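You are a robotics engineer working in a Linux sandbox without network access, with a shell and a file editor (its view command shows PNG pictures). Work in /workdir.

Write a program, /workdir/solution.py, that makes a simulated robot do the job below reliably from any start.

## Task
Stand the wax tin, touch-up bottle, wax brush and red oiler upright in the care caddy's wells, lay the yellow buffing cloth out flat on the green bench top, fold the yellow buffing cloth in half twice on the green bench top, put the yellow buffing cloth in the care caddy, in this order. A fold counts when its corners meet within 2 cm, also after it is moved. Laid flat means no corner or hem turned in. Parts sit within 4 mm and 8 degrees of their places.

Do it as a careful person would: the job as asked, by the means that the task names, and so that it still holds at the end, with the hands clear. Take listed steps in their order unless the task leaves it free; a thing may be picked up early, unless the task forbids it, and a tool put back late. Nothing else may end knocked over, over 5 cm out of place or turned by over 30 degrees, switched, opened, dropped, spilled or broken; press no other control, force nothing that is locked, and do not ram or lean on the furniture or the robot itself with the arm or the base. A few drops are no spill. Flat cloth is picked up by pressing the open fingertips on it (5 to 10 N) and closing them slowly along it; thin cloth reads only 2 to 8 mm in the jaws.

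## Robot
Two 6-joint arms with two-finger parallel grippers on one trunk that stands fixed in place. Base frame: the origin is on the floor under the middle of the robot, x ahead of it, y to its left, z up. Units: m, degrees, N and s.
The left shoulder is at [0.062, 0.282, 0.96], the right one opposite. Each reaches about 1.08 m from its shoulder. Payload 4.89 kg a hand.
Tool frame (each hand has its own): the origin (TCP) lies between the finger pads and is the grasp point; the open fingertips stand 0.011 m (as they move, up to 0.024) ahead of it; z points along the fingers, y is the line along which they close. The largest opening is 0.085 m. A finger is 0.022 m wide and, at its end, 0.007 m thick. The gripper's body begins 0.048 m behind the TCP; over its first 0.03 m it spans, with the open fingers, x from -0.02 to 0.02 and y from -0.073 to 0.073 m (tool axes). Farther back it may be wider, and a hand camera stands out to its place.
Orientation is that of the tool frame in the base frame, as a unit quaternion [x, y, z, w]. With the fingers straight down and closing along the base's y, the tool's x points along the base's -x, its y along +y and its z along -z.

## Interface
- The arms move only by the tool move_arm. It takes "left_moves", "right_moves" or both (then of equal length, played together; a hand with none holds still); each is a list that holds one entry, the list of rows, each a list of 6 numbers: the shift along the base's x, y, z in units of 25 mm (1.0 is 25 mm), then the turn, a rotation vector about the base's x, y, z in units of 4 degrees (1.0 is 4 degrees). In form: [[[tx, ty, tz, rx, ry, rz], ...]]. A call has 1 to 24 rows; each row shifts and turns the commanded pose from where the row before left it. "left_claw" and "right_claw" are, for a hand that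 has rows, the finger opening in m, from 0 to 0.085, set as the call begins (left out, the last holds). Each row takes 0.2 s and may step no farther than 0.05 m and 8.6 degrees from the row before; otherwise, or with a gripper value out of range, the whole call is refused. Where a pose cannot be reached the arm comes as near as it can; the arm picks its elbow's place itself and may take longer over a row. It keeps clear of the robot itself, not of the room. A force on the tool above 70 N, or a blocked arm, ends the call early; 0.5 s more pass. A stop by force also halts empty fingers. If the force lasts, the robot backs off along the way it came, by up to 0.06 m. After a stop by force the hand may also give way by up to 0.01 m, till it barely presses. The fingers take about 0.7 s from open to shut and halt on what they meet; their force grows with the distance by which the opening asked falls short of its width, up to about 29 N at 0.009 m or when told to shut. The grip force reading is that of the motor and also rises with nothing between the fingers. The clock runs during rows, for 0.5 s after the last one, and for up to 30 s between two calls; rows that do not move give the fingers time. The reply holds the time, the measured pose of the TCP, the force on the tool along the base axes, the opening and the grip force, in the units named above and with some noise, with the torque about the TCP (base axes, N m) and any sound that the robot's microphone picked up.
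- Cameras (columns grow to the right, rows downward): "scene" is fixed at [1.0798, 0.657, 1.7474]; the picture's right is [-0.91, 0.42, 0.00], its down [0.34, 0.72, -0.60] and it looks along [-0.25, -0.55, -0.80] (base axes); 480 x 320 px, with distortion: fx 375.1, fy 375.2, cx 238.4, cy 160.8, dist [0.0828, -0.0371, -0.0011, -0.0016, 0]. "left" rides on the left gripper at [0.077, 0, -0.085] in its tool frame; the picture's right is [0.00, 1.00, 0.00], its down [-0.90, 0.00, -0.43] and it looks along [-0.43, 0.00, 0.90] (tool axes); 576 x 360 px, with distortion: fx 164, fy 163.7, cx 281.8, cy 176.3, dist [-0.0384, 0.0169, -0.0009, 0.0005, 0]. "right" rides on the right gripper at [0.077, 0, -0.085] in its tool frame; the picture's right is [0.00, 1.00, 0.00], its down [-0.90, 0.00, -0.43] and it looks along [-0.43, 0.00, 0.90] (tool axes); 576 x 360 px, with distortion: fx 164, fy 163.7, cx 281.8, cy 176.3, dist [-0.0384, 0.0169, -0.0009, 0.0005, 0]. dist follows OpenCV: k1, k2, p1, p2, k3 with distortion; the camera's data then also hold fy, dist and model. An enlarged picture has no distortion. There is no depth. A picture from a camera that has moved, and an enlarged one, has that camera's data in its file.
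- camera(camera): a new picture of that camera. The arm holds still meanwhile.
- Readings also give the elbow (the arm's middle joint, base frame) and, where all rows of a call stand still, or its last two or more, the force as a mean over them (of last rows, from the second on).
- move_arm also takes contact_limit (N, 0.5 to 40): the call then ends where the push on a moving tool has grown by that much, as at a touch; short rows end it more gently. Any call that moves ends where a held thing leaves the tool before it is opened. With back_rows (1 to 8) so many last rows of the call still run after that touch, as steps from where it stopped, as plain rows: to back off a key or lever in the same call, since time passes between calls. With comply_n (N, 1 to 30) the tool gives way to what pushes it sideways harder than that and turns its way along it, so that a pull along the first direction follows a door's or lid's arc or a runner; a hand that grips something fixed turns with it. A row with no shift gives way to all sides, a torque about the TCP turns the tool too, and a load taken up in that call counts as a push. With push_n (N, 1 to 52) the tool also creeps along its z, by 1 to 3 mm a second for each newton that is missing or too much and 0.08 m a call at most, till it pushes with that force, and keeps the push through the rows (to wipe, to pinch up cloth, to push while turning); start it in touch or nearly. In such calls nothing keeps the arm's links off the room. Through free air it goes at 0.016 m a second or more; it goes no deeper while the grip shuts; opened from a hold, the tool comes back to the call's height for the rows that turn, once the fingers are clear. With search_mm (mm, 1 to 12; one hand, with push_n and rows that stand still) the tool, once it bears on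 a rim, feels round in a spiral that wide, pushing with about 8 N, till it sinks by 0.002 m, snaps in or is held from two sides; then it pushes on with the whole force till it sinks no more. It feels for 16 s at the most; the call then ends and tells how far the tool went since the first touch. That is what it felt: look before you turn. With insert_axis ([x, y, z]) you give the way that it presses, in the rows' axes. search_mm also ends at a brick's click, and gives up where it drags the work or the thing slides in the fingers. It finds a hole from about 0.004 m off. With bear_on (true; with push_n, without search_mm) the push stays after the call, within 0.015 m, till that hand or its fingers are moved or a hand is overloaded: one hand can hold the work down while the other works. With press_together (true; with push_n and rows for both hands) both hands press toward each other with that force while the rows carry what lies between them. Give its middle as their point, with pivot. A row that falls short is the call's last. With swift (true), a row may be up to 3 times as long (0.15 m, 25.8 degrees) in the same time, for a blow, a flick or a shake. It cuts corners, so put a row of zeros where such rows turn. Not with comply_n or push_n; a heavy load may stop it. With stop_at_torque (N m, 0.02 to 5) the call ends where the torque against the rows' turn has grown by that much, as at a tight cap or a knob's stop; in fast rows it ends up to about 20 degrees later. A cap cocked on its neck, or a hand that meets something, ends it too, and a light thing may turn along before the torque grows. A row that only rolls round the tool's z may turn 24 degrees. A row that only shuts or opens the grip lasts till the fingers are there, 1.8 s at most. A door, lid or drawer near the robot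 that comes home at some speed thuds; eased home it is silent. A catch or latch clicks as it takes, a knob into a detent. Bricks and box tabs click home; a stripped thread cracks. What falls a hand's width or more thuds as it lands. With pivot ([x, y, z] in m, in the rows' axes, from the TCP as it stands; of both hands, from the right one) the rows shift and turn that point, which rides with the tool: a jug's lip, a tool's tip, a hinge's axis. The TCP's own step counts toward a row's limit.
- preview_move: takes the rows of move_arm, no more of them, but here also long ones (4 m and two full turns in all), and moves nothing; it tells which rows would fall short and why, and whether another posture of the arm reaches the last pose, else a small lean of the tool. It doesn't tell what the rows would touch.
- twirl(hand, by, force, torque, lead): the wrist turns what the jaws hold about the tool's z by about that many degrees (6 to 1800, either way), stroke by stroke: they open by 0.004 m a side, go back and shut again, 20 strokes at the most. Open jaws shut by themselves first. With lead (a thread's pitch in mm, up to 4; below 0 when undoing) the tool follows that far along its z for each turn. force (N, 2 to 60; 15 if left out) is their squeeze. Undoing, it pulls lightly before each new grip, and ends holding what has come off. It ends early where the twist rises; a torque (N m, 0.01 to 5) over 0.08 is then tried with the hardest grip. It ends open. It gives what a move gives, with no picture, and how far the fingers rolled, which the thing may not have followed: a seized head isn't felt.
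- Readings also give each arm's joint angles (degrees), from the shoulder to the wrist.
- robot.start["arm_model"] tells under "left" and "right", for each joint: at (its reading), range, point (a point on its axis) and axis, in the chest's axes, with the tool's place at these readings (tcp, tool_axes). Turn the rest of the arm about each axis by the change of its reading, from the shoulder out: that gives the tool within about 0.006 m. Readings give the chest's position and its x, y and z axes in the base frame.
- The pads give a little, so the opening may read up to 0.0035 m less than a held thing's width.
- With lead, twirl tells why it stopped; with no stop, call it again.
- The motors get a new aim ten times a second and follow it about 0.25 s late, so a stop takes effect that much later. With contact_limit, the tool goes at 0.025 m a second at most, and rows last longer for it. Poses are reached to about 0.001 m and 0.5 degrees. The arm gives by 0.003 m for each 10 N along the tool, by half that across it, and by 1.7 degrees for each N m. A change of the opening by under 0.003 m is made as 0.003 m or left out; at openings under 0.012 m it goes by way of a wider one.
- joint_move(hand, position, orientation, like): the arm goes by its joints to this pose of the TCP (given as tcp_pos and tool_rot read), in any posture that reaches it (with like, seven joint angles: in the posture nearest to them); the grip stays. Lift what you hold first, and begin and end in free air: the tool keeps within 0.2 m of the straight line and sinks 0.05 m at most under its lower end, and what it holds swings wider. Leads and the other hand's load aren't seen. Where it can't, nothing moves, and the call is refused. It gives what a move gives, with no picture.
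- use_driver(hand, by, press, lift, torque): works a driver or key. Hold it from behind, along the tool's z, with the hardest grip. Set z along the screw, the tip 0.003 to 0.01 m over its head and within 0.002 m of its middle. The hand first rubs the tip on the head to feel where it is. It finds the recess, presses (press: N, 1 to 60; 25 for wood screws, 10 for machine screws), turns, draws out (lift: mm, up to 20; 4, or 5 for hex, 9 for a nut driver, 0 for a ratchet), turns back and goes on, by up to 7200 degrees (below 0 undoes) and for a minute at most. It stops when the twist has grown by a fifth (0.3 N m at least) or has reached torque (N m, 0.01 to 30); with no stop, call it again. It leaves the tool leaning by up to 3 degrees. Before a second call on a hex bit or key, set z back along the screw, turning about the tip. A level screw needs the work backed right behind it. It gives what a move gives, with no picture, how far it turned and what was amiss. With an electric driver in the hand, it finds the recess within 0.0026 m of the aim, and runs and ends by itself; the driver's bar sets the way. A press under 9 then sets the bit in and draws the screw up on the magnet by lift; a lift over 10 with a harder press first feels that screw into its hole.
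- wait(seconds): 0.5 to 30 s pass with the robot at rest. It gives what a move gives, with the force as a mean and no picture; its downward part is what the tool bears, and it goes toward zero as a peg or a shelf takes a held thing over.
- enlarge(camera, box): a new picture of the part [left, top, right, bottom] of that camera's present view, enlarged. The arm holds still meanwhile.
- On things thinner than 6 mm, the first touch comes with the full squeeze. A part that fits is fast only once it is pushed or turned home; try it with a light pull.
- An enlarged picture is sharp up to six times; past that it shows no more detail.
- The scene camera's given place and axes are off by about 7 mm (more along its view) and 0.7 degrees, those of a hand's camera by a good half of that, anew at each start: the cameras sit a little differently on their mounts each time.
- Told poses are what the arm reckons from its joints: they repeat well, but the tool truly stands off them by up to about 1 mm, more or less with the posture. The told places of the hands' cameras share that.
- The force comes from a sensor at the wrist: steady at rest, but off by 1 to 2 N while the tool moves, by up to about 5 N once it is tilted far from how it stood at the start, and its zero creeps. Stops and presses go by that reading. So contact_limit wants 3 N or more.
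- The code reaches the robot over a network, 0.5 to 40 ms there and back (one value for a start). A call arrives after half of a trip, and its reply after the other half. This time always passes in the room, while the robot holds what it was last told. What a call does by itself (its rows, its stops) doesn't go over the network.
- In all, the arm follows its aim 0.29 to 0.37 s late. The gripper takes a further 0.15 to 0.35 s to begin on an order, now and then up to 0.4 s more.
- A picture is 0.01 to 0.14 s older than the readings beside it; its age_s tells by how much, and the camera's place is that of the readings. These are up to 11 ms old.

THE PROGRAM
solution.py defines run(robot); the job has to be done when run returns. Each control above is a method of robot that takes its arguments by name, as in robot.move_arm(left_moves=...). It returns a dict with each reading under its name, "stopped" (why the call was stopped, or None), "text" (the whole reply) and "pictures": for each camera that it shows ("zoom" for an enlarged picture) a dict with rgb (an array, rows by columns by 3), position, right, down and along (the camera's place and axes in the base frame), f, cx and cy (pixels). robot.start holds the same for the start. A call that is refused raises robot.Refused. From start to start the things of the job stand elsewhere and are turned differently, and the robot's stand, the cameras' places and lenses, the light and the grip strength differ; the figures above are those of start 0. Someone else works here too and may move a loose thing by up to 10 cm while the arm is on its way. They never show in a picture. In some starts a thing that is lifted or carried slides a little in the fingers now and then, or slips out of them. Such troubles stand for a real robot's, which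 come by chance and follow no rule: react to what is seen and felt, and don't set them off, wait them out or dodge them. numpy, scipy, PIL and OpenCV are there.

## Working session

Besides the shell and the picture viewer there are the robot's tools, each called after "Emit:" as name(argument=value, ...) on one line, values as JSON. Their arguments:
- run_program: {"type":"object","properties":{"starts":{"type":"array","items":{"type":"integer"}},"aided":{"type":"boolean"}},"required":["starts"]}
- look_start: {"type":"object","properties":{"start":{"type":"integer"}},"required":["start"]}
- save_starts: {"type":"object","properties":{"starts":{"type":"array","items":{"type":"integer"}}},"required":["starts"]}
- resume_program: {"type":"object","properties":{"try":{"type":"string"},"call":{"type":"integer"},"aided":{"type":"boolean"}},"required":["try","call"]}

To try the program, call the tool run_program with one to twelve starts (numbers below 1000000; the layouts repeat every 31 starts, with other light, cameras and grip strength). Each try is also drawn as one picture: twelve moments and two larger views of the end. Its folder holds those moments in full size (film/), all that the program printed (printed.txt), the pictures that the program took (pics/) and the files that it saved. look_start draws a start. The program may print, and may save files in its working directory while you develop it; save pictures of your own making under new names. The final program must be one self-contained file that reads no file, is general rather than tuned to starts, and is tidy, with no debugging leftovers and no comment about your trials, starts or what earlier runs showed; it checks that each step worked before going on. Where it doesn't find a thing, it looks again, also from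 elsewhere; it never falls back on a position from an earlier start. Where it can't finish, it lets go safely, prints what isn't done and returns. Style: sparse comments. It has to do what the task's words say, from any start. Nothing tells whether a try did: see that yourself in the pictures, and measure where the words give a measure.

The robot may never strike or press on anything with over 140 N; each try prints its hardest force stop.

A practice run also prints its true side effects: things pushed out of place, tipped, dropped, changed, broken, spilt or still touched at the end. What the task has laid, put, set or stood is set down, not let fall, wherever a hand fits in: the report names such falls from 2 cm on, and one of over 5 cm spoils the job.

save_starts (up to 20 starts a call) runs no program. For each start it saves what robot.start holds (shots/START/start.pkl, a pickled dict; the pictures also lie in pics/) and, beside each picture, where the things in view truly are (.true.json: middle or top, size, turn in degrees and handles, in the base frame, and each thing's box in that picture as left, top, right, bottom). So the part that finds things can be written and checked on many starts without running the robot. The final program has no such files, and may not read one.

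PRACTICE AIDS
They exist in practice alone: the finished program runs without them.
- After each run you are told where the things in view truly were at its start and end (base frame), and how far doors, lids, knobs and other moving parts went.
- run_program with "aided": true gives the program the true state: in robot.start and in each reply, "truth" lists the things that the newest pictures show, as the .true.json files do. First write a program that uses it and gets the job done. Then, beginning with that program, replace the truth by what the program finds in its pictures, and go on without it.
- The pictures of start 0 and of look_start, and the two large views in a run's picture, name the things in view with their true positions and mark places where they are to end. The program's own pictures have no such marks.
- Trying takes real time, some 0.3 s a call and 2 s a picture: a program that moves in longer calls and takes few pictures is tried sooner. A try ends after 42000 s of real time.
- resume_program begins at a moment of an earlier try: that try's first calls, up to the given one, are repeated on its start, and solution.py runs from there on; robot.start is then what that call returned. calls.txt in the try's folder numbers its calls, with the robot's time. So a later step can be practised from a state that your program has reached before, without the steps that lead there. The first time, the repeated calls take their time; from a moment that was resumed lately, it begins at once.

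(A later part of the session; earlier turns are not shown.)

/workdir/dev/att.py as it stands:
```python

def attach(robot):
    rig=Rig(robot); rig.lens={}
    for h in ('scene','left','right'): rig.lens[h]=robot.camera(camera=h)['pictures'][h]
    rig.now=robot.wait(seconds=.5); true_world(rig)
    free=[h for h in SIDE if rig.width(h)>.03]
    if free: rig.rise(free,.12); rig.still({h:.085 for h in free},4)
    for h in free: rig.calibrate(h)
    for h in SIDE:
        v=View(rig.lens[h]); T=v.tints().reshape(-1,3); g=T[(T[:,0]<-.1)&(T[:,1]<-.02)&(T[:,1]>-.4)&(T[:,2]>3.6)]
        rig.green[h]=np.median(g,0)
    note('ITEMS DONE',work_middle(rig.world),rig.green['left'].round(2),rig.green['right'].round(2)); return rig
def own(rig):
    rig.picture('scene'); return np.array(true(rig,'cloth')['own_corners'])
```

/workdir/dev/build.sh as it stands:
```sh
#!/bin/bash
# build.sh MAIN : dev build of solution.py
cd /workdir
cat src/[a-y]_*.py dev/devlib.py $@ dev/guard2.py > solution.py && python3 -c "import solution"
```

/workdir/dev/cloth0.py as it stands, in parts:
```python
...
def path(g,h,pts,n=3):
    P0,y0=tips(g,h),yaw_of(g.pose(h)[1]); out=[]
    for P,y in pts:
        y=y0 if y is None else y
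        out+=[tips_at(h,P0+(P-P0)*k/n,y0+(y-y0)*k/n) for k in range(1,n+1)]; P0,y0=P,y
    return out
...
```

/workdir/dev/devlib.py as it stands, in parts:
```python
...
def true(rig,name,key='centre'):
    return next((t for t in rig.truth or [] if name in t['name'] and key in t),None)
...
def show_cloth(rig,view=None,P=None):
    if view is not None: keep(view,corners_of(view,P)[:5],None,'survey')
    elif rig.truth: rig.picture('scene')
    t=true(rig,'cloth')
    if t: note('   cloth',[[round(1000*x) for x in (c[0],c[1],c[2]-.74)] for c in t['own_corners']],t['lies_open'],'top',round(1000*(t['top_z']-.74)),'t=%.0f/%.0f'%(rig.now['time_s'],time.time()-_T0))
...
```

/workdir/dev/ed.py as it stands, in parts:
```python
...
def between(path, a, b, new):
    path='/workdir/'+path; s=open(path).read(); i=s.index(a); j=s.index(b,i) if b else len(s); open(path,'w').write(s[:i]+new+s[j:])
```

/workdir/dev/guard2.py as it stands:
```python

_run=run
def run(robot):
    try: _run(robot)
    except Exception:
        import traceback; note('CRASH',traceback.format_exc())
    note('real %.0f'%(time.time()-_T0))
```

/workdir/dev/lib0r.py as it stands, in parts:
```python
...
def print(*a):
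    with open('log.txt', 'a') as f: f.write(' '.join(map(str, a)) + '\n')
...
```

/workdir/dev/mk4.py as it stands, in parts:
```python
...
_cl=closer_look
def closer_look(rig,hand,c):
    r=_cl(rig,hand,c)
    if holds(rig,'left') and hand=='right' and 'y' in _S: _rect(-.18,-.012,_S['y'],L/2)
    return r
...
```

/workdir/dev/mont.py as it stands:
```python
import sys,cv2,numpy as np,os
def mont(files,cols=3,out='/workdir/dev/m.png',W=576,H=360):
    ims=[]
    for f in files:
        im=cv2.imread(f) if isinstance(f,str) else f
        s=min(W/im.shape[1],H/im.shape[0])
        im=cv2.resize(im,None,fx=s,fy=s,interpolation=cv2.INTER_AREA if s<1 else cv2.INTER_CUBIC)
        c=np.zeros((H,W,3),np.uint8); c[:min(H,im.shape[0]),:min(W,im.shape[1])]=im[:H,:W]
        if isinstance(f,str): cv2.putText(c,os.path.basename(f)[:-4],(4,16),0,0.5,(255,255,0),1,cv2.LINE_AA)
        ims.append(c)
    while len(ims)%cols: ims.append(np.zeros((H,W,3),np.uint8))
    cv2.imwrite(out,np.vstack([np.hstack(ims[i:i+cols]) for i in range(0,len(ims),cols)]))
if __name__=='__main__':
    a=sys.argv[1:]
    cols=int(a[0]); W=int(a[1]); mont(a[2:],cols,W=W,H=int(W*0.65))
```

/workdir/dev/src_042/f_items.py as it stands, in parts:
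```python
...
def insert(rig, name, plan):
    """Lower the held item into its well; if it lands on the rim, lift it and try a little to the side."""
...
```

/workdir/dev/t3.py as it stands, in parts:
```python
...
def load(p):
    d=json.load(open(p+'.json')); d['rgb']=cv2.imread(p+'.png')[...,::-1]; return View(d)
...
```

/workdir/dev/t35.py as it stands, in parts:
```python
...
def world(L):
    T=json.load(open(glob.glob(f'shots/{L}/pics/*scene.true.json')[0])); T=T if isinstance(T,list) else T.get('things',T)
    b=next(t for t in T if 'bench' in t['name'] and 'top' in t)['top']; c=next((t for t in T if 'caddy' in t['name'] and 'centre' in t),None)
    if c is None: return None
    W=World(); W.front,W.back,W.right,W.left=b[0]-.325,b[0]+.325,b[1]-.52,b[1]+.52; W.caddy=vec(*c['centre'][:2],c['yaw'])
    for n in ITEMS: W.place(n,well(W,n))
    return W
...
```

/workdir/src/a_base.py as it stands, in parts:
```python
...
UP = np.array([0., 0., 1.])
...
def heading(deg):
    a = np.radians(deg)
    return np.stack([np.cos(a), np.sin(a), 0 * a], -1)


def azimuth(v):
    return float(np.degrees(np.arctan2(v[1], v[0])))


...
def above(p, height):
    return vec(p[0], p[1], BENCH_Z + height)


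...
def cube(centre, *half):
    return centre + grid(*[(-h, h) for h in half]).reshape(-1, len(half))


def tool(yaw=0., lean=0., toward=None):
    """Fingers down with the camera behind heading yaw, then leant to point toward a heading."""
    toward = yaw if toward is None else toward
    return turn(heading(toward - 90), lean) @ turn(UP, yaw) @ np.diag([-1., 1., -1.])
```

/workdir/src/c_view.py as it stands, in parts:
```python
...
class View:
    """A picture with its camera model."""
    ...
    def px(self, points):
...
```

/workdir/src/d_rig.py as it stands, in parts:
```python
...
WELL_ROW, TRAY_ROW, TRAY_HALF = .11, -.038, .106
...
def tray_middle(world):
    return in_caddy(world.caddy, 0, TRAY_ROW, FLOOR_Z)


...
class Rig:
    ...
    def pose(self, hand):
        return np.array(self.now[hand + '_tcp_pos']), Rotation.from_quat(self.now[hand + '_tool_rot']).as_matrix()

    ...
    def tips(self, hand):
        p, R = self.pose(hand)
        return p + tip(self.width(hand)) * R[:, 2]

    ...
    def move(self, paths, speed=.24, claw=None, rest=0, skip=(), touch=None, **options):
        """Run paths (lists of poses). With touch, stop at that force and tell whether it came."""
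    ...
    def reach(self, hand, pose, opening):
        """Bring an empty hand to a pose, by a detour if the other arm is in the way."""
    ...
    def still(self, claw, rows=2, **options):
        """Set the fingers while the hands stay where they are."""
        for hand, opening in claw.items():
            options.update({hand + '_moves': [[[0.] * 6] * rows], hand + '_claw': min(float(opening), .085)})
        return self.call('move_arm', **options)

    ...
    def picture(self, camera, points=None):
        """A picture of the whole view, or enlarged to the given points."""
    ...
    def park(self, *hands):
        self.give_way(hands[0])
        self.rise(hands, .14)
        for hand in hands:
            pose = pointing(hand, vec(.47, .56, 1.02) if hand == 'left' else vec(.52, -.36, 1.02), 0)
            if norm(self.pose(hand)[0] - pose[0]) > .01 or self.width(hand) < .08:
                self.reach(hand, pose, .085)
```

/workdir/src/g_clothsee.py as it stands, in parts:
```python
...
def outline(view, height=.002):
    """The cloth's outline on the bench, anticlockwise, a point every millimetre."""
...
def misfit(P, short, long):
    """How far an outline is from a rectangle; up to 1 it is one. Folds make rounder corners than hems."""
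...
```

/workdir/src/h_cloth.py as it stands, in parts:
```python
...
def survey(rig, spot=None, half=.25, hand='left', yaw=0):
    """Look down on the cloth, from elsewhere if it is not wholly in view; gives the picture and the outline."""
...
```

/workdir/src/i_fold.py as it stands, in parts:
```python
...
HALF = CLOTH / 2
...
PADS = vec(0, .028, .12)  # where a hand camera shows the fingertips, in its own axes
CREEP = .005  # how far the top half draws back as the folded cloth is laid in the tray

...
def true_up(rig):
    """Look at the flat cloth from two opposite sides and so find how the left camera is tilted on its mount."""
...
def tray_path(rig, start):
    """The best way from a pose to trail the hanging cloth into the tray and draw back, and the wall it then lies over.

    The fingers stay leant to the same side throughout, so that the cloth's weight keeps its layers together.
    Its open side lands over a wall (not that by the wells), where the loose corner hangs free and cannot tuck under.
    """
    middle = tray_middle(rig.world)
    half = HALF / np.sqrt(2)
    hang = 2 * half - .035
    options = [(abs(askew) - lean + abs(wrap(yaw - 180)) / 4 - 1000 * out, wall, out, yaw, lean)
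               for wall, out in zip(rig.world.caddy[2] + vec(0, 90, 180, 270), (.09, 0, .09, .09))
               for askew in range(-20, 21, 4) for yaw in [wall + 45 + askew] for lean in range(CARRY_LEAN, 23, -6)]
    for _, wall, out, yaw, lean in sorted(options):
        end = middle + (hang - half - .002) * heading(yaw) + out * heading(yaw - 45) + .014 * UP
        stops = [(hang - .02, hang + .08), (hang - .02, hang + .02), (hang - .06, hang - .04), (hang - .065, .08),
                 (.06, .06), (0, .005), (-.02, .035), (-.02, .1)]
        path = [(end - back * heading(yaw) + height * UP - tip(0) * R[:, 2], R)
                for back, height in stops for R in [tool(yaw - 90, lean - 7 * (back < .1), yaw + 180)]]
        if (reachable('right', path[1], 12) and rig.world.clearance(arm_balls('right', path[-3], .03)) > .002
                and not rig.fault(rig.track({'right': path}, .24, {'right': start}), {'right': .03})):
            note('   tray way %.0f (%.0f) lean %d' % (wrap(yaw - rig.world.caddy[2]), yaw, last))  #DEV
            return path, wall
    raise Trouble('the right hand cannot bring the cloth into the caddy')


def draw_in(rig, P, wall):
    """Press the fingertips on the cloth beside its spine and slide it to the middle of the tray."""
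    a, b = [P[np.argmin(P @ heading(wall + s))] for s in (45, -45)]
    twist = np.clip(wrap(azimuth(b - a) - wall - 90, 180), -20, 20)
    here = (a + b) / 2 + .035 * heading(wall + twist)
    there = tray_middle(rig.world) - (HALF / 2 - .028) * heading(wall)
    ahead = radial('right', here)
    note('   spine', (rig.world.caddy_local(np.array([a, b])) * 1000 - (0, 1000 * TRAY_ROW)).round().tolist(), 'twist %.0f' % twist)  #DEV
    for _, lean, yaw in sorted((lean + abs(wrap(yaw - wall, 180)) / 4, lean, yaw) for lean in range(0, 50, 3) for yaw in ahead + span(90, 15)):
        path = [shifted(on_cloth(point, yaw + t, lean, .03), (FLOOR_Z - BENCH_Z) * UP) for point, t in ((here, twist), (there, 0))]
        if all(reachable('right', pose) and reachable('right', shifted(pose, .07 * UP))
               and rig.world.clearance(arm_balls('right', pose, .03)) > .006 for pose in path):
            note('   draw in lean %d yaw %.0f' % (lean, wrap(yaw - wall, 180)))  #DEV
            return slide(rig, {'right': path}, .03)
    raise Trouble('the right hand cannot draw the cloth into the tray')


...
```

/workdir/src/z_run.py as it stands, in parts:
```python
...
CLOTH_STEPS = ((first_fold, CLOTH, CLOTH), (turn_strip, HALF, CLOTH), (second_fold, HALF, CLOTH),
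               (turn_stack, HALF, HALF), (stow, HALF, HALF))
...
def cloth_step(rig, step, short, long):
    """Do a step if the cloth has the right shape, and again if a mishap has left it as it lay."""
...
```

```bash
cd /workdir; sed -i "s/rig.world.caddy\[2\]), yaw, last))  #DEV/rig.world.caddy[2]), yaw, lean))  #DEV/" src/i_fold.py; sed -i 's/def closer_look(rig,hand,c):/def closer_look(rig,hand,c,*a):/; s/r=_cl(rig,hand,c)/r=_cl(rig,hand,c,*a)/' dev/mk4.py; bash dev/build.sh src/z_run.py; cd dev; time python3 t47.py | grep -Ev 'way -?(45|135) \([-0-9]*\) lean 42'; python3 t47.py | grep 'way 135'; cd ..; bash dev/sm3.sh mk4.py 1 9; grep -E 'tilt|hollow' /tmp/mock/log.txt;  for s in 176 179 187 178 182 183 180 181; do echo $s $((s%31)) $(grep -h STEP runs/042_start$s/log.txt | tail -5 | tr '\n' ' '); done; ls runs | grep -E '^03[35]' | awk -F start '{printf "%s(%d) ",$0,$2%31}'
```

```text
0 [ 0.92 -0.23] 78 ['tray way 57 (135) lean 42', 'draw in lean 0 yaw 4', 'None', 'wall 315 front 249']
4 [ 0.94 -0.24] 84 ['tray way 57 (141) lean 42', 'draw in lean 6 yaw -3', 'None', 'wall 408 front 268']
9 [ 0.96 -0.24] 37 ['tray way -155 (242) lean 42', 'draw in lean 15 yaw -6', 'None', 'wall 231 front 175']
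22 [ 0.94 -0.41] 9 ['tray way -155 (214) lean 24', 'draw in lean 6 yaw -3', 'None', 'wall 122 front 160']
23 [ 0.89 -0.43] 48 ['tray way 53 (101) lean 42', 'draw in lean 0 yaw 5', 'None', 'wall 166 front 239']
1 sim 386.2999999999903     fold {'left': ([0.8, 0.36], 90, 0), 'right': ([0.79, 0.05], 90, 0)}    tray way -135 (184) lean 42 STOWED 276 
9 sim 388.09999999999013     fold {'left': ([0.8, 0.35], 90, 0), 'right': ([0.79, 0.04], 90, 0)}    tray way -155 (242) lean 42 STOWED 276 
   tilt [-0.17  0.44] [ 4.7 -2. ]
   hollow 0.00
   hollow 0.00
176 21 STEP first_fold 279 STEP turn_strip 297 STEP second_fold 311 STEP turn_stack 351 STEP stow 359
179 24 STEP first_fold 431 STEP turn_strip 449 STEP second_fold 463 STEP turn_stack 503 STEP stow 511
187 1 STEP first_fold 880 STEP turn_strip 898 STEP second_fold 912 STEP turn_stack 952 STEP stow 960
178 23 STEP first_fold 776 STEP turn_strip 794 STEP second_fold 808 STEP turn_stack 848 STEP stow 856
182 27 STEP turn_strip 325 STEP second_fold 339 STEP turn_stack 379 STEP stow 387 STEP stow 417
183 28 STEP first_fold 382 STEP turn_strip 400 STEP second_fold 414 STEP turn_stack 454 STEP stow 462
180 25 STEP first_fold 287 STEP turn_strip 305 STEP second_fold 319 STEP turn_stack 359 STEP stow 367
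181 26 STEP first_fold 404 STEP turn_strip 422 STEP second_fold 436 STEP turn_stack 476 STEP stow 484
033_start125(1) 033_start126(2) 033_start127(3) 033_start130(6) 033_start133(9) 033_start137(13) 033_start141(17) 033_start144(20) 033_start146(22) 033_start148(24) 033_start153(29) 033_start154(30) 035_start155(0) 035_start157(2) 035_start159(4) 035_start160(5) 035_start165(10) 035_start166(11) 035_start167(12) 035_start168(13) 035_start169(14) 035_start170(15) 035_start171(16) 035_start173(18) 
real	0m1.208s
user	0m1.351s
sys	0m0.058s
```

```bash
cd /workdir; cat > dev/x14.py <<'E'

def run(robot):
    rig=attach(robot); rig.world.posts['cloth']=[]
    if FROM==0: true_up(rig)
    for step,short,long in CLOTH_STEPS[FROM:TO]:
        cloth_step(rig,step,short,long)
    rig.park('right'); show_cloth(rig)
FROM,TO=3,5
E
bash dev/build.sh dev/att.py src/z_run.py dev/x14.py
```

```text
(no output)
```

Emit:
resume_program(try="042_start182", call=379, aided=true)

```text
start 182: the program ran to its end; ended at 663 s after 50 calls; force stops 0; side effects: none; picture: runs/051_start182/film.png
truly, at the start (base frame, m): care caddy middle [0.806, -0.357, 0.753], turned -104.0 degrees; small wax tin middle [0.822, -0.093, 0.76], turned 13.0 degrees; touch-up bottle middle [0.774, 0.188, 0.783], turned 59.0 degrees; wax brush middle [0.851, 0.023, 0.782], turned -12.0 degrees; red oiler middle [0.894, -0.078, 0.782], turned -155.0 degrees; yellow buffing cloth middle [0.905, 0.187, 0.762], its own corners [[0.848, 0.184, 0.741], [0.898, 0.104, 0.741], [0.845, 0.149, 0.759], [0.899, 0.318, 0.741]], 18% lying open; green bench top top [0.92, -0.125, 0.74], turned -90.0 degrees; care caddy top [0.769, -0.348, 0.746], turned -104.0 degrees
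truly, at the end (base frame, m): care caddy middle [0.806, -0.357, 0.753], turned -104.0 degrees; small wax tin middle [0.931, -0.31, 0.766], turned 7.0 degrees; touch-up bottle middle [0.915, -0.376, 0.789], turned 71.0 degrees; wax brush middle [0.902, -0.427, 0.788], turned 17.0 degrees; red oiler middle [0.89, -0.472, 0.788], turned -122.0 degrees; yellow buffing cloth middle [0.779, -0.354, 0.752], its own corners [[0.679, -0.401, 0.752], [0.678, -0.4, 0.75], [0.677, -0.408, 0.747], [0.688, -0.402, 0.753]], 24% lying open; green bench top top [0.92, -0.125, 0.74], turned -90.0 degrees; care caddy top [0.769, -0.348, 0.746], turned -104.0 degrees; model drawer middle [0.704, 0.545, 0.765], turned -93.0 degrees; model drawer middle [0.704, 0.675, 0.765], turned -88.0 degrees
```

```bash
cd /workdir; cut -c1-200 runs/051_start182/log.txt | tail -32; python3 dev/mont.py 3 600 $(ls runs/051_start182/v*_survey.jpg | tail -3)
```

```text
mount left [-4.8 -0.4 -4.3  0.   0.   2.8]
mount right [-2.3 -2.4 -7.8  0.   0.  -5.2]
ITEMS DONE [0.795 0.11  0.74 ] [-0.26 -0.1   4.54] [-0.24 -0.12  4.74]
   cloth [[617, -24, 5], [621, -22, 3], [622, -24, 1], [621, -27, 5]] 0.26 top 17 t=599/5
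STEP turn_stack 6
   shape [173. 170. 175. 173.] blunt 6 skew 10 area 0.262
   slide {'left': (np.float64(2.8), 0.9, 0)}
   slid {'left': [-1.5, -0.7, 3.5]}
   cloth [[602, 45, 5], [607, 44, 3], [606, 42, 1], [603, 40, 5]] 0.27 top 16 t=609/22
STEP stow 14
   shape [171. 171. 175. 174.] blunt 7 skew 9 area 0.264
   slide {'left': (np.float64(3.0), 1.3, 0)}
   slid {'left': [0.6, -0.4, 2.9]}
   hollow 0.00
   cloth [[558, 45, 4], [563, 44, 2], [562, 42, 1], [559, 40, 4]] 0.27 top 17 t=623/46
   level grip 0.0039
   cloth [[653, 45, 306], [655, 44, 302], [654, 41, 302], [655, 40, 305]] 0.11 top 306 t=633/89
   tray way -45 (211) lean 42
   cloth [[592, -372, 53], [594, -373, 49], [594, -375, 50], [596, -375, 52]] 0.19 top 53 t=642/123
   cloth [[572, -381, 14], [573, -379, 12], [572, -386, 1], [579, -382, 14]] 0.21 top 50 t=650/138
   shape [105. 179. 166. 172.] blunt 17 skew 26 area 0.200
   in tray 79 misfit 7.0
   spine [[-77.0, -41.0], [85.0, -35.0]] twist 2
   draw in lean 0 yaw -5
   slide {'right': (np.float64(2.7), 2.3, 0)}
   slid {'right': [-1.2, -0.8, 4.2]}
   cloth [[679, -401, 12], [678, -400, 10], [677, -408, 7], [688, -402, 13]] 0.24 top 41 t=661/173
   shape [170. 170. 150. 156.] blunt 9 skew 24 area 0.227
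   in tray -13 misfit 2.0
   shape [170. 170. 150. 156.] blunt 9 skew 24 area 0.227
   cloth [[679, -401, 12], [678, -400, 10], [677, -408, 7], [688, -402, 13]] 0.24 top 41 t=663/175
real 175
```

View /workdir/dev/m.png

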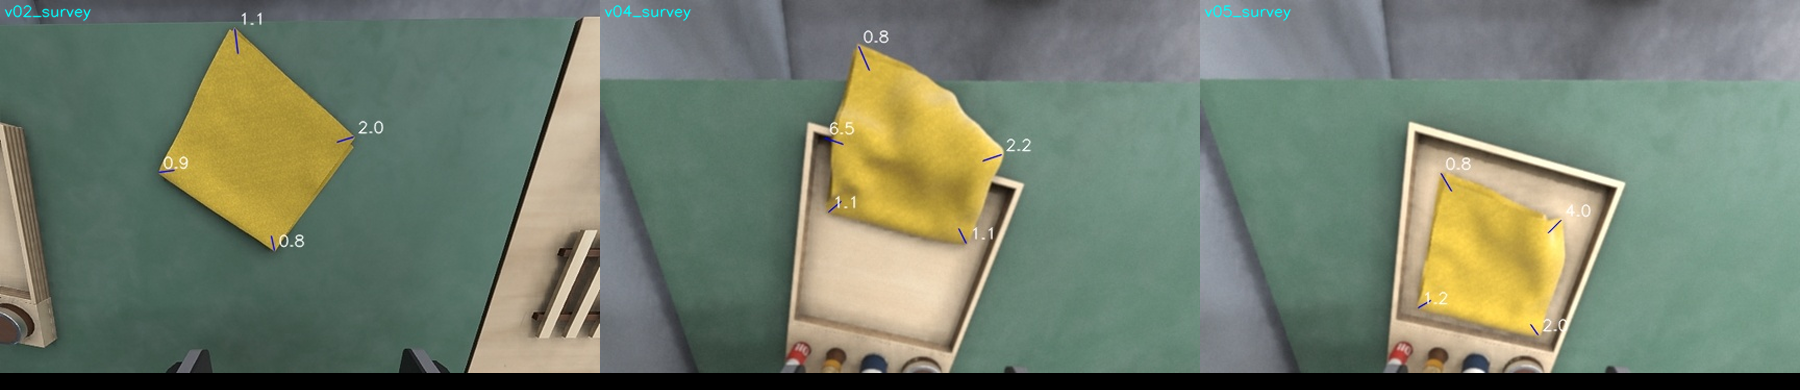

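```bash
cd /workdir; ls runs/051_start182/pics/*.png | tail -12; ls runs/051_start182/film; python3 - <<'E'
import cv2,glob,sys
sys.path.insert(0,'dev'); from mont import mont
Z=sorted(glob.glob('runs/051_start182/pics/*_zoom.png'))[-2:]
ims=[]
for f in Z:
    im=cv2.imread(f); h,w=im.shape[:2]; ims.append(cv2.convertScaleAbs(im[int(.1*h):int(.95*h),int(.3*w):int(.75*w)],alpha=1.6,beta=-70))
for f in sorted(glob.glob('runs/051_start182/pics/*_scene.png'))[-2:]:
    print(f)
    import json,numpy as np
    sys.path.insert(0,'.'); from solution import View
    d=json.load(open(f[:-4]+'.json')); d['rgb']=cv2.imread(f); u,v=View(d).px(np.array([.72,-.35,.76])).astype(int); ims.append(cv2.resize(d['rgb'][max(v-40,0):v+40,u-50:u+50],None,fx=5,fy=5,interpolation=cv2.INTER_CUBIC))
mont(ims,4,W=450,H=480)
E
```

```text
runs/051_start182/pics/434_scene.png
runs/051_start182/pics/436_zoom.png
runs/051_start182/pics/437_zoom.png
runs/051_start182/pics/439_zoom.png
runs/051_start182/pics/447_zoom.png
runs/051_start182/pics/456_zoom.png
runs/051_start182/pics/457_scene.png
runs/051_start182/pics/462_scene.png
runs/051_start182/pics/465_scene.png
runs/051_start182/pics/469_zoom.png
runs/051_start182/pics/477_zoom.png
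runs/051_start182/pics/479_scene.png
00_595s.png
01_595s.png
02_595s.png
03_596s.png
04_623s.png
05_623s.png
06_633s.png
07_633s.png
08_642s.png
09_663s.png
10_663s.png
11_663s.png
runs/051_start182/pics/465_scene.png
runs/051_start182/pics/479_scene.png
```

View /workdir/dev/m.png

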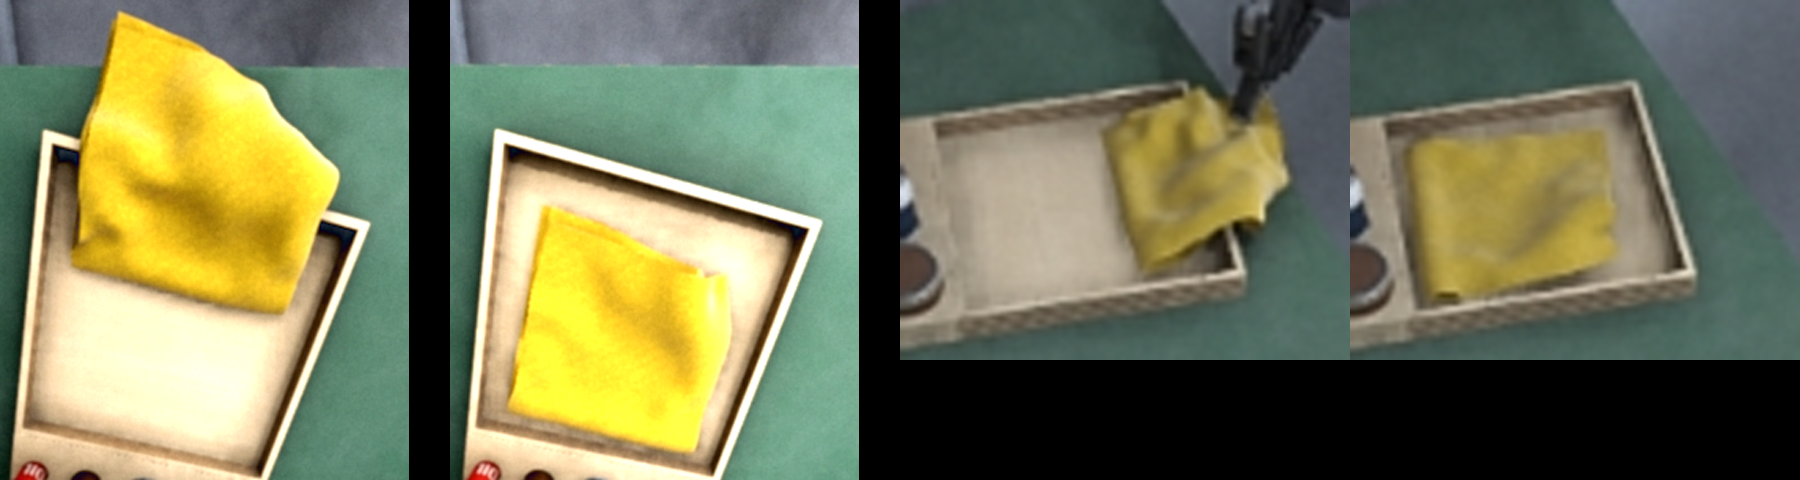

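```bash
cd /workdir; tail -26 runs/051_start182/calls.txt | cut -c1-100
```

```text
404 622.2 s move_arm
405 623.4 s move_arm
406 623.4 s enlarge
407 623.4 s camera
408 625.7 s move_arm
409 626.7 s move_arm
410 629.9 s move_arm
411 633.3 s move_arm
412 633.4 s camera
413 637.6 s move_arm
414 641.8 s move_arm
415 641.9 s camera
416 643.7 s move_arm
417 645.5 s move_arm
418 649.6 s move_arm
419 649.6 s enlarge
420 651.0 s move_arm
421 652.2 s move_arm
422 653.6 s move_arm
423 657.3 s move_arm
424 658.5 s move_arm
425 659.5 s move_arm
426 661.3 s move_arm
427 661.3 s enlarge
428 663.2 s move_arm
429 663.2 s camera
```

```bash
cd /workdir; sed -i 's/(.09, 0, .09, .09))/(OVER, 0, OVER, OVER))/; s/^CREEP = .005/OVER = .09\nCREEP = .005/' src/i_fold.py; cat > dev/x23.py <<'E'

OUT=[]; COLS=[5]
def add(im,tag):
    s=min(380/im.shape[1],300/im.shape[0]); im=cv2.resize(im,None,fx=s,fy=s,interpolation=cv2.INTER_AREA); c=np.zeros((300,380,3),np.uint8); c[:im.shape[0],:im.shape[1]]=im[:300,:380]
    cv2.putText(c,tag,(4,14),0,.5,(255,255,255),1); OUT.append(c); n=COLS[0]; A=OUT+[0*c]*(-len(OUT)%n); cv2.imwrite('top.png',np.vstack([np.hstack(A[i:i+n]) for i in range(0,len(A),n)]))
def snap(rig,tag,pts,cam='left'): add(cv2.convertScaleAbs(rig.picture(cam,pts).rgb[...,::-1] if cam=='scene' else rig.picture(cam,pts).rgb[::-1,::-1,::-1].copy(),alpha=1.4,beta=-30),tag)
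def watch(rig,M,way,h=.09):
    for d in np.arange(.16,.5,.03):
        with suppress(Trouble):
            w=above(M+d*way,h); rig.reach('left',(w,tool(azimuth(M-w),45)),.085); return
def run(robot):
    rig=attach(robot); M=tray_middle(rig.world); path,wall=tray_path(rig,rig.pose('right')); n=heading(wall)
    play(rig,path,wall,M,n); print(((own(rig)-(0,0,.74))*1000).round().tolist(),true(rig,'cloth')['top_z'])
def pull(rig,wall,M,n):
    P=outline(survey(rig,M+.03*n,.2,'right')[0],.012); draw_in(rig,P,wall)
    v=survey(rig,M,.2,'right')[0]; print(misfit(outline(v,.012),HALF,HALF)); snap(rig,'in',cube(M,.1,.1,0),'right'); rig.park('right')
    watch(rig,M+.04*n,heading(115),.05); snap(rig,'in',cube(M,.08,.08,.02))
E
cat > dev/x20.py <<'E'
OVER=.125
def play(rig,path,wall,M,n):
    K=M+OVER*n; rig.move({'right':path[:2]},.15,rest=3); watch(rig,K,heading(100),.05)
    snap(rig,'hang',cube(K+.12*UP-.1*heading(wall+45),.07,.07,.12))
    for k in (2,3,4,5):
        rig.move({'right':path[k:k+1]},.1); snap(rig,str(k),np.vstack([cube(K,.07,.07,.01),rig.tips('right')]))
    rig.still({'right':.03},4); rig.move({'right':path[-2:]},.1,skip=['caddy']); snap(rig,'free',cube(K,.08,.08,.02)); snap(rig,'free',cube(K,.1,.1,.0),'scene')
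    pull(rig,wall,M,n)
E
bash dev/build.sh dev/att.py dev/x23.py dev/x20.py
```

```text
(no output)
```

Emit:
resume_program(try="051_start182", call=412, aided=true)

```text
start 182: the program ran to its end; ended at 665 s after 26 calls; force stops 0; side effects: none; picture: runs/052_start182/film.png
truly, at the start (base frame, m): care caddy middle [0.806, -0.357, 0.753], turned -104.0 degrees; small wax tin middle [0.822, -0.093, 0.76], turned 13.0 degrees; touch-up bottle middle [0.774, 0.188, 0.783], turned 59.0 degrees; wax brush middle [0.851, 0.023, 0.782], turned -12.0 degrees; red oiler middle [0.894, -0.078, 0.782], turned -155.0 degrees; yellow buffing cloth middle [0.905, 0.187, 0.762], its own corners [[0.848, 0.184, 0.741], [0.898, 0.104, 0.741], [0.845, 0.149, 0.759], [0.899, 0.318, 0.741]], 18% lying open; green bench top top [0.92, -0.125, 0.74], turned -90.0 degrees; care caddy top [0.769, -0.348, 0.746], turned -104.0 degrees
truly, at the end (base frame, m): care caddy middle [0.806, -0.357, 0.753], turned -104.0 degrees; small wax tin middle [0.931, -0.31, 0.766], turned 7.0 degrees; touch-up bottle middle [0.915, -0.376, 0.789], turned 71.0 degrees; wax brush middle [0.902, -0.427, 0.788], turned 17.0 degrees; red oiler middle [0.89, -0.472, 0.788], turned -122.0 degrees; yellow buffing cloth middle [0.634, -0.322, 0.751], its own corners [[0.568, -0.371, 0.694], [0.569, -0.372, 0.693], [0.576, -0.376, 0.688], [0.571, -0.373, 0.704]], 23% lying open; green bench top top [0.92, -0.125, 0.74], turned -90.0 degrees; care caddy top [0.769, -0.348, 0.746], turned -104.0 degrees; model drawer middle [0.704, 0.545, 0.765], turned -93.0 degrees; model drawer middle [0.704, 0.675, 0.765], turned -88.0 degrees
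```

View /workdir/runs/052_start182/top.png

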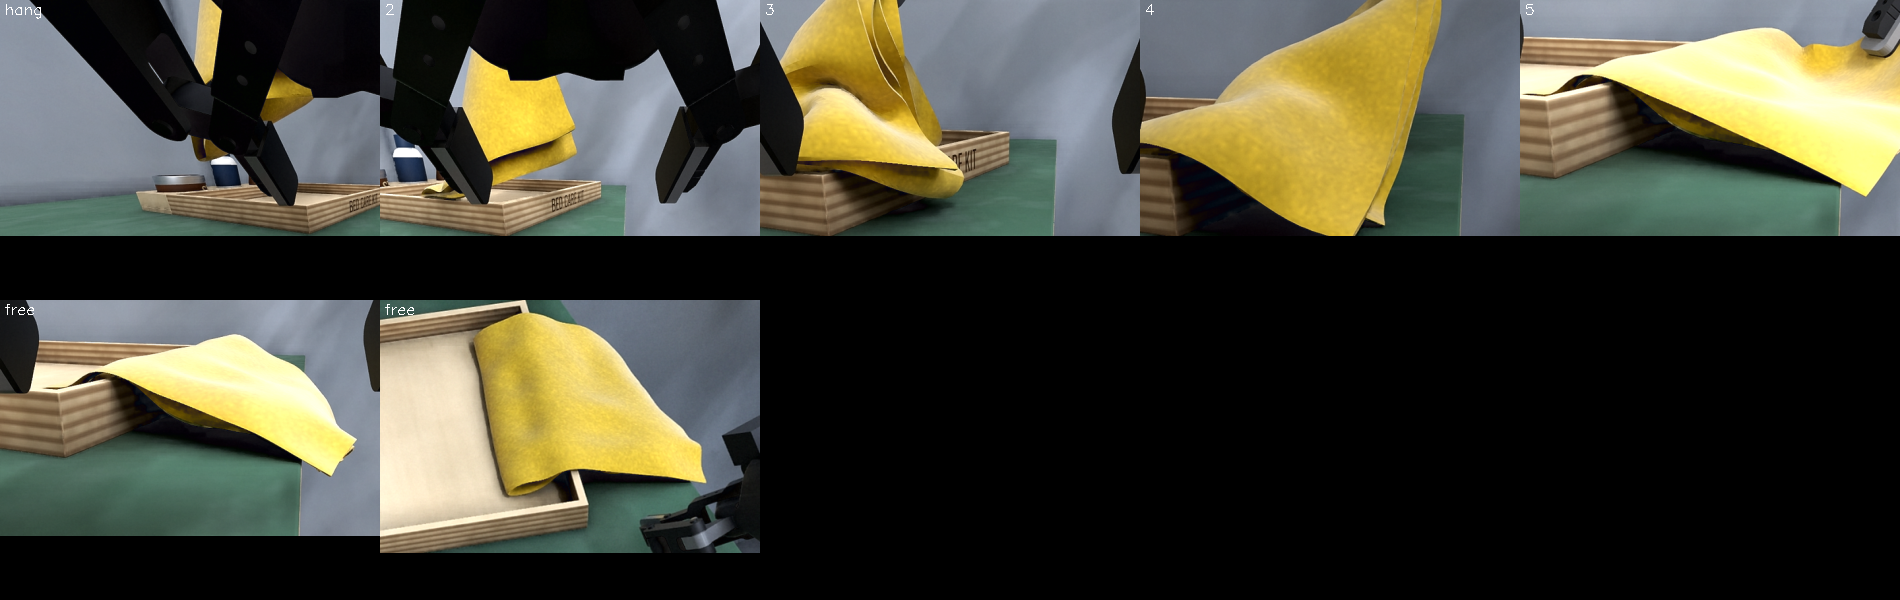

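```bash
cd /workdir; cut -c1-200 runs/052_start182/log.txt | tail -12; cat runs/052_start182/printed.txt | tail -5; tail -3 runs/052_start182/calls.txt
```

```text
    ~~~~^^^^^^^^^^^^^^^^^^^
  File "solution.py", line 2033, in play
    pull(rig,wall,M,n)
    ~~~~^^^^^^^^^^^^^^
  File "solution.py", line 2023, in pull
    P=outline(survey(rig,M+.03*n,.2,'right')[0],.012); draw_in(rig,P,wall)
                                                       ~~~~~~~^^^^^^^^^^^^
  File "solution.py", line 1922, in draw_in
    raise Trouble('the right hand cannot draw the cloth into the tray')
<run_path>.Trouble: the right hand cannot draw the cloth into the tray

real 182
436 661.4 s move_arm
437 665.1 s move_arm
438 665.2 s enlarge
```

```bash
cd /workdir; sed -i 's/np.arange(.16,.5,.03)/np.arange(.24,.5,.03)/; s/tool(azimuth(M-w),45)/tool(azimuth(M-w),58)/; s/min(380\/im.shape\[1\],300\/im.shape\[0\])/min(380\/im.shape[1],260\/im.shape[0])/; s/(300,380,3)/(260,380,3)/; s/im\[:300,:380\]/im[:260,:380]/' dev/x23.py; sed -i 's/^OVER=.125/OVER=.09/' dev/x20.py; bash dev/build.sh dev/att.py dev/x23.py dev/x20.py
```

```text
(no output)
```

Emit:
resume_program(try="051_start182", call=412, aided=true)

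```text
start 182: the program ran to its end; ended at 682 s after 39 calls; force stops 0; side effects: none; picture: runs/053_start182/film.png
truly, at the start (base frame, m): care caddy middle [0.806, -0.357, 0.753], turned -104.0 degrees; small wax tin middle [0.822, -0.093, 0.76], turned 13.0 degrees; touch-up bottle middle [0.774, 0.188, 0.783], turned 59.0 degrees; wax brush middle [0.851, 0.023, 0.782], turned -12.0 degrees; red oiler middle [0.894, -0.078, 0.782], turned -155.0 degrees; yellow buffing cloth middle [0.905, 0.187, 0.762], its own corners [[0.848, 0.184, 0.741], [0.898, 0.104, 0.741], [0.845, 0.149, 0.759], [0.899, 0.318, 0.741]], 18% lying open; green bench top top [0.92, -0.125, 0.74], turned -90.0 degrees; care caddy top [0.769, -0.348, 0.746], turned -104.0 degrees
truly, at the end (base frame, m): care caddy middle [0.806, -0.357, 0.753], turned -104.0 degrees; small wax tin middle [0.931, -0.31, 0.766], turned 7.0 degrees; touch-up bottle middle [0.915, -0.376, 0.789], turned 71.0 degrees; wax brush middle [0.902, -0.427, 0.788], turned 17.0 degrees; red oiler middle [0.89, -0.472, 0.788], turned -122.0 degrees; yellow buffing cloth middle [0.776, -0.357, 0.752], its own corners [[0.676, -0.399, 0.752], [0.673, -0.402, 0.751], [0.672, -0.412, 0.747], [0.687, -0.401, 0.753]], 26% lying open; green bench top top [0.92, -0.125, 0.74], turned -90.0 degrees; care caddy top [0.769, -0.348, 0.746], turned -104.0 degrees
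1.7309340021995758
[[676.0, -399.0, 12.0], [673.0, -402.0, 11.0], [672.0, -412.0, 7.0], [687.0, -401.0, 13.0]] 0.772
```

View /workdir/runs/053_start182/top.png

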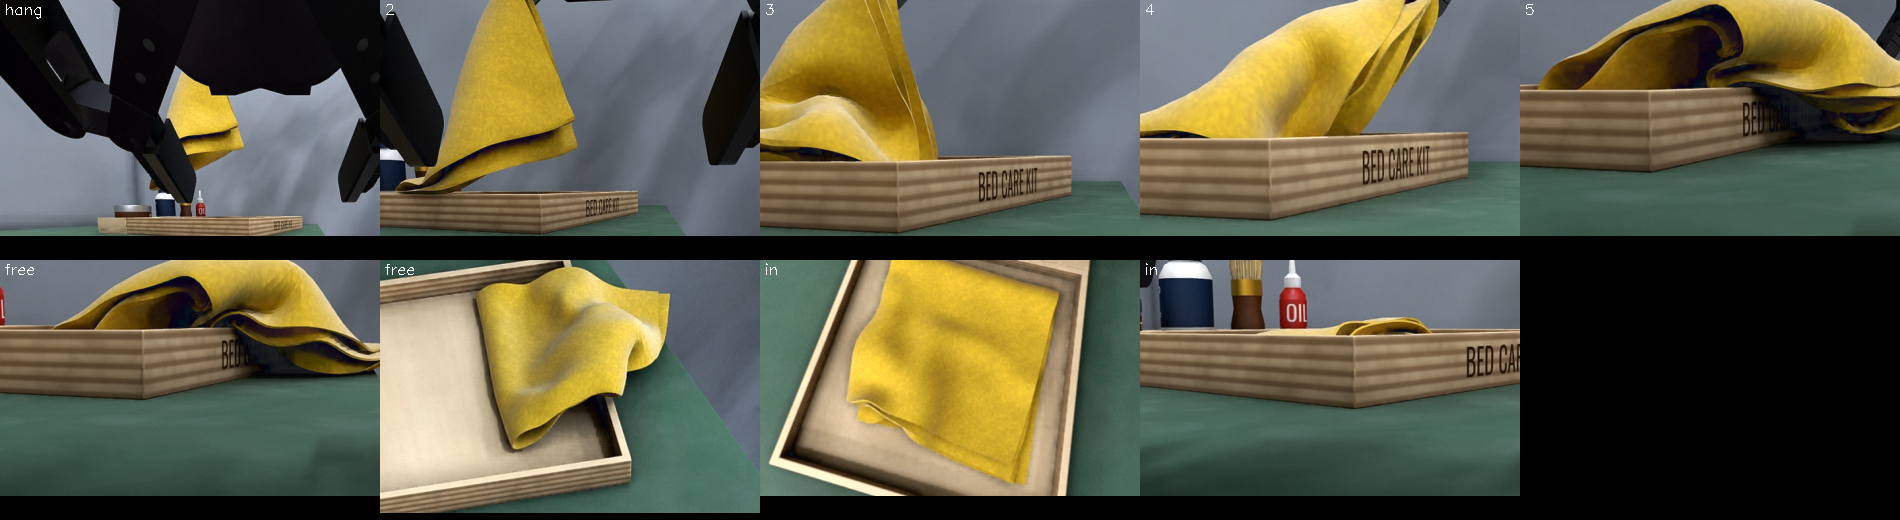

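```bash
cd /workdir; cat > /tmp/e5.py <<'E'
import sys; sys.path.insert(0,'dev'); from ed import *
I='src/i_fold.py'
between(I,"    here = (a + b) / 2","    ahead = radial",'''    inset = np.clip(TRAY_HALF - .03 - ((a + b) / 2 - tray_middle(rig.world)) @ heading(wall), .01, .035)
    here = (a + b) / 2 + inset * heading(wall + twist)
    there = tray_middle(rig.world) - (HALF / 2 + .004 - inset) * heading(wall)
''')
sub(I,"pose, .03)) > .006 for pose in path)","pose, .03)) > .003 for pose in path)")
between(I,"        stops = [(hang - .02, hang + .08)","        path = [(end","        stops = STOPS(hang)\n")
E
python3 /tmp/e5.py; cat > dev/x24.py <<'E'
OVER=.115
STOPS=lambda H:[(H-.02,H+.08),(H-.02,H+.02),(H-.065,H-.04),(H-.1,.09),(.05,.06),(0,.005),(-.02,.035),(-.02,.1)]
E
bash dev/build.sh dev/att.py dev/x23.py dev/x20.py dev/x24.py
```

```text
(no output)
```

Emit:
resume_program(try="051_start182", call=412, aided=true)

```text
start 182: the program ran to its end; ended at 683 s after 39 calls; force stops 0; side effects: none; picture: runs/054_start182/film.png
truly, at the start (base frame, m): care caddy middle [0.806, -0.357, 0.753], turned -104.0 degrees; small wax tin middle [0.822, -0.093, 0.76], turned 13.0 degrees; touch-up bottle middle [0.774, 0.188, 0.783], turned 59.0 degrees; wax brush middle [0.851, 0.023, 0.782], turned -12.0 degrees; red oiler middle [0.894, -0.078, 0.782], turned -155.0 degrees; yellow buffing cloth middle [0.905, 0.187, 0.762], its own corners [[0.848, 0.184, 0.741], [0.898, 0.104, 0.741], [0.845, 0.149, 0.759], [0.899, 0.318, 0.741]], 18% lying open; green bench top top [0.92, -0.125, 0.74], turned -90.0 degrees; care caddy top [0.769, -0.348, 0.746], turned -104.0 degrees
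truly, at the end (base frame, m): care caddy middle [0.806, -0.357, 0.753], turned -104.0 degrees; small wax tin middle [0.931, -0.31, 0.766], turned 7.0 degrees; touch-up bottle middle [0.915, -0.376, 0.789], turned 71.0 degrees; wax brush middle [0.902, -0.427, 0.788], turned 17.0 degrees; red oiler middle [0.89, -0.472, 0.788], turned -122.0 degrees; yellow buffing cloth middle [0.769, -0.35, 0.749], its own corners [[0.669, -0.398, 0.753], [0.667, -0.399, 0.752], [0.666, -0.405, 0.747], [0.677, -0.402, 0.753]], 27% lying open; green bench top top [0.92, -0.125, 0.74], turned -90.0 degrees; care caddy top [0.769, -0.348, 0.746], turned -104.0 degrees
0.7969535938966988
[[669.0, -398.0, 13.0], [667.0, -399.0, 12.0], [666.0, -405.0, 7.0], [677.0, -402.0, 13.0]] 0.764
```

View /workdir/runs/054_start182/top.png

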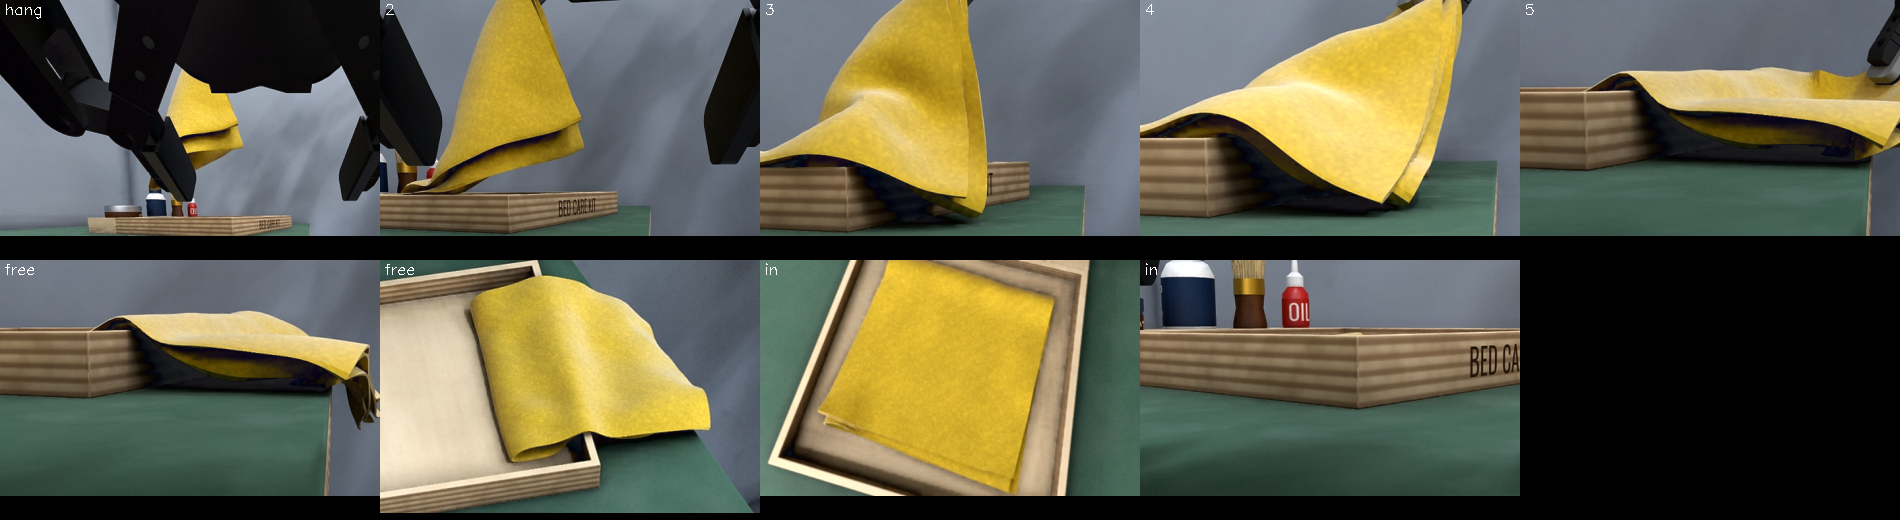

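```bash
cd /workdir; cat > /tmp/e6.py <<'E'
import sys; sys.path.insert(0,'dev'); from ed import *
I='src/i_fold.py'
sub(I,"        stops = STOPS(hang)\n","""        stops = [(hang - .02, hang + .08), (hang - .02, hang + .02), (hang - .065, hang - .04), (hang - .1, .09),
                 (.05, .06), (0, .005), (-.02, .035), (-.02, .1)]
""")
sub(I,"OVER = .09\n","OVER = .115  # how far off the tray's middle the cloth lands\n")
E
python3 /tmp/e6.py; bash dev/build.sh src/z_run.py; cd dev; python3 t47.py | grep -Ev 'way -?(45|135) \([-0-9]*\) lean 42'; python3 t47.py | grep 'way 135'; cd ..; bash dev/sm3.sh mk4.py 9 22
```

```text
0 [ 0.92 -0.23] 78 ['tray way 61 (139) lean 42', 'draw in lean 0 yaw 4', 'None', 'wall 315 front 249']
4 [ 0.94 -0.24] 84 ['tray way 61 (145) lean 42', 'draw in lean 6 yaw -3', 'None', 'wall 408 front 268']
9 [ 0.96 -0.24] 37 ['tray way -151 (246) lean 36', 'draw in lean 15 yaw -6', 'None', 'wall 231 front 175']
22 [ 0.94 -0.41] 9 ['tray way -155 (214) lean 30', 'draw in lean 6 yaw -3', 'None', 'wall 122 front 160']
23 [ 0.89 -0.43] 48 ['tray way 57 (105) lean 42', 'draw in lean 0 yaw 5', 'None', 'wall 166 front 239']
9 sim 387.69999999999015     fold {'left': ([0.8, 0.35], 90, 0), 'right': ([0.79, 0.04], 90, 0)}    tray way -151 (246) lean 36 STOWED 276 
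22 sim 369.19999999999084     fold {'left': ([0.79, 0.26], -90, 0), 'right': ([0.8, -0.04], 90, 0)}    tray way -155 (214) lean 30 STOWED 257 
```

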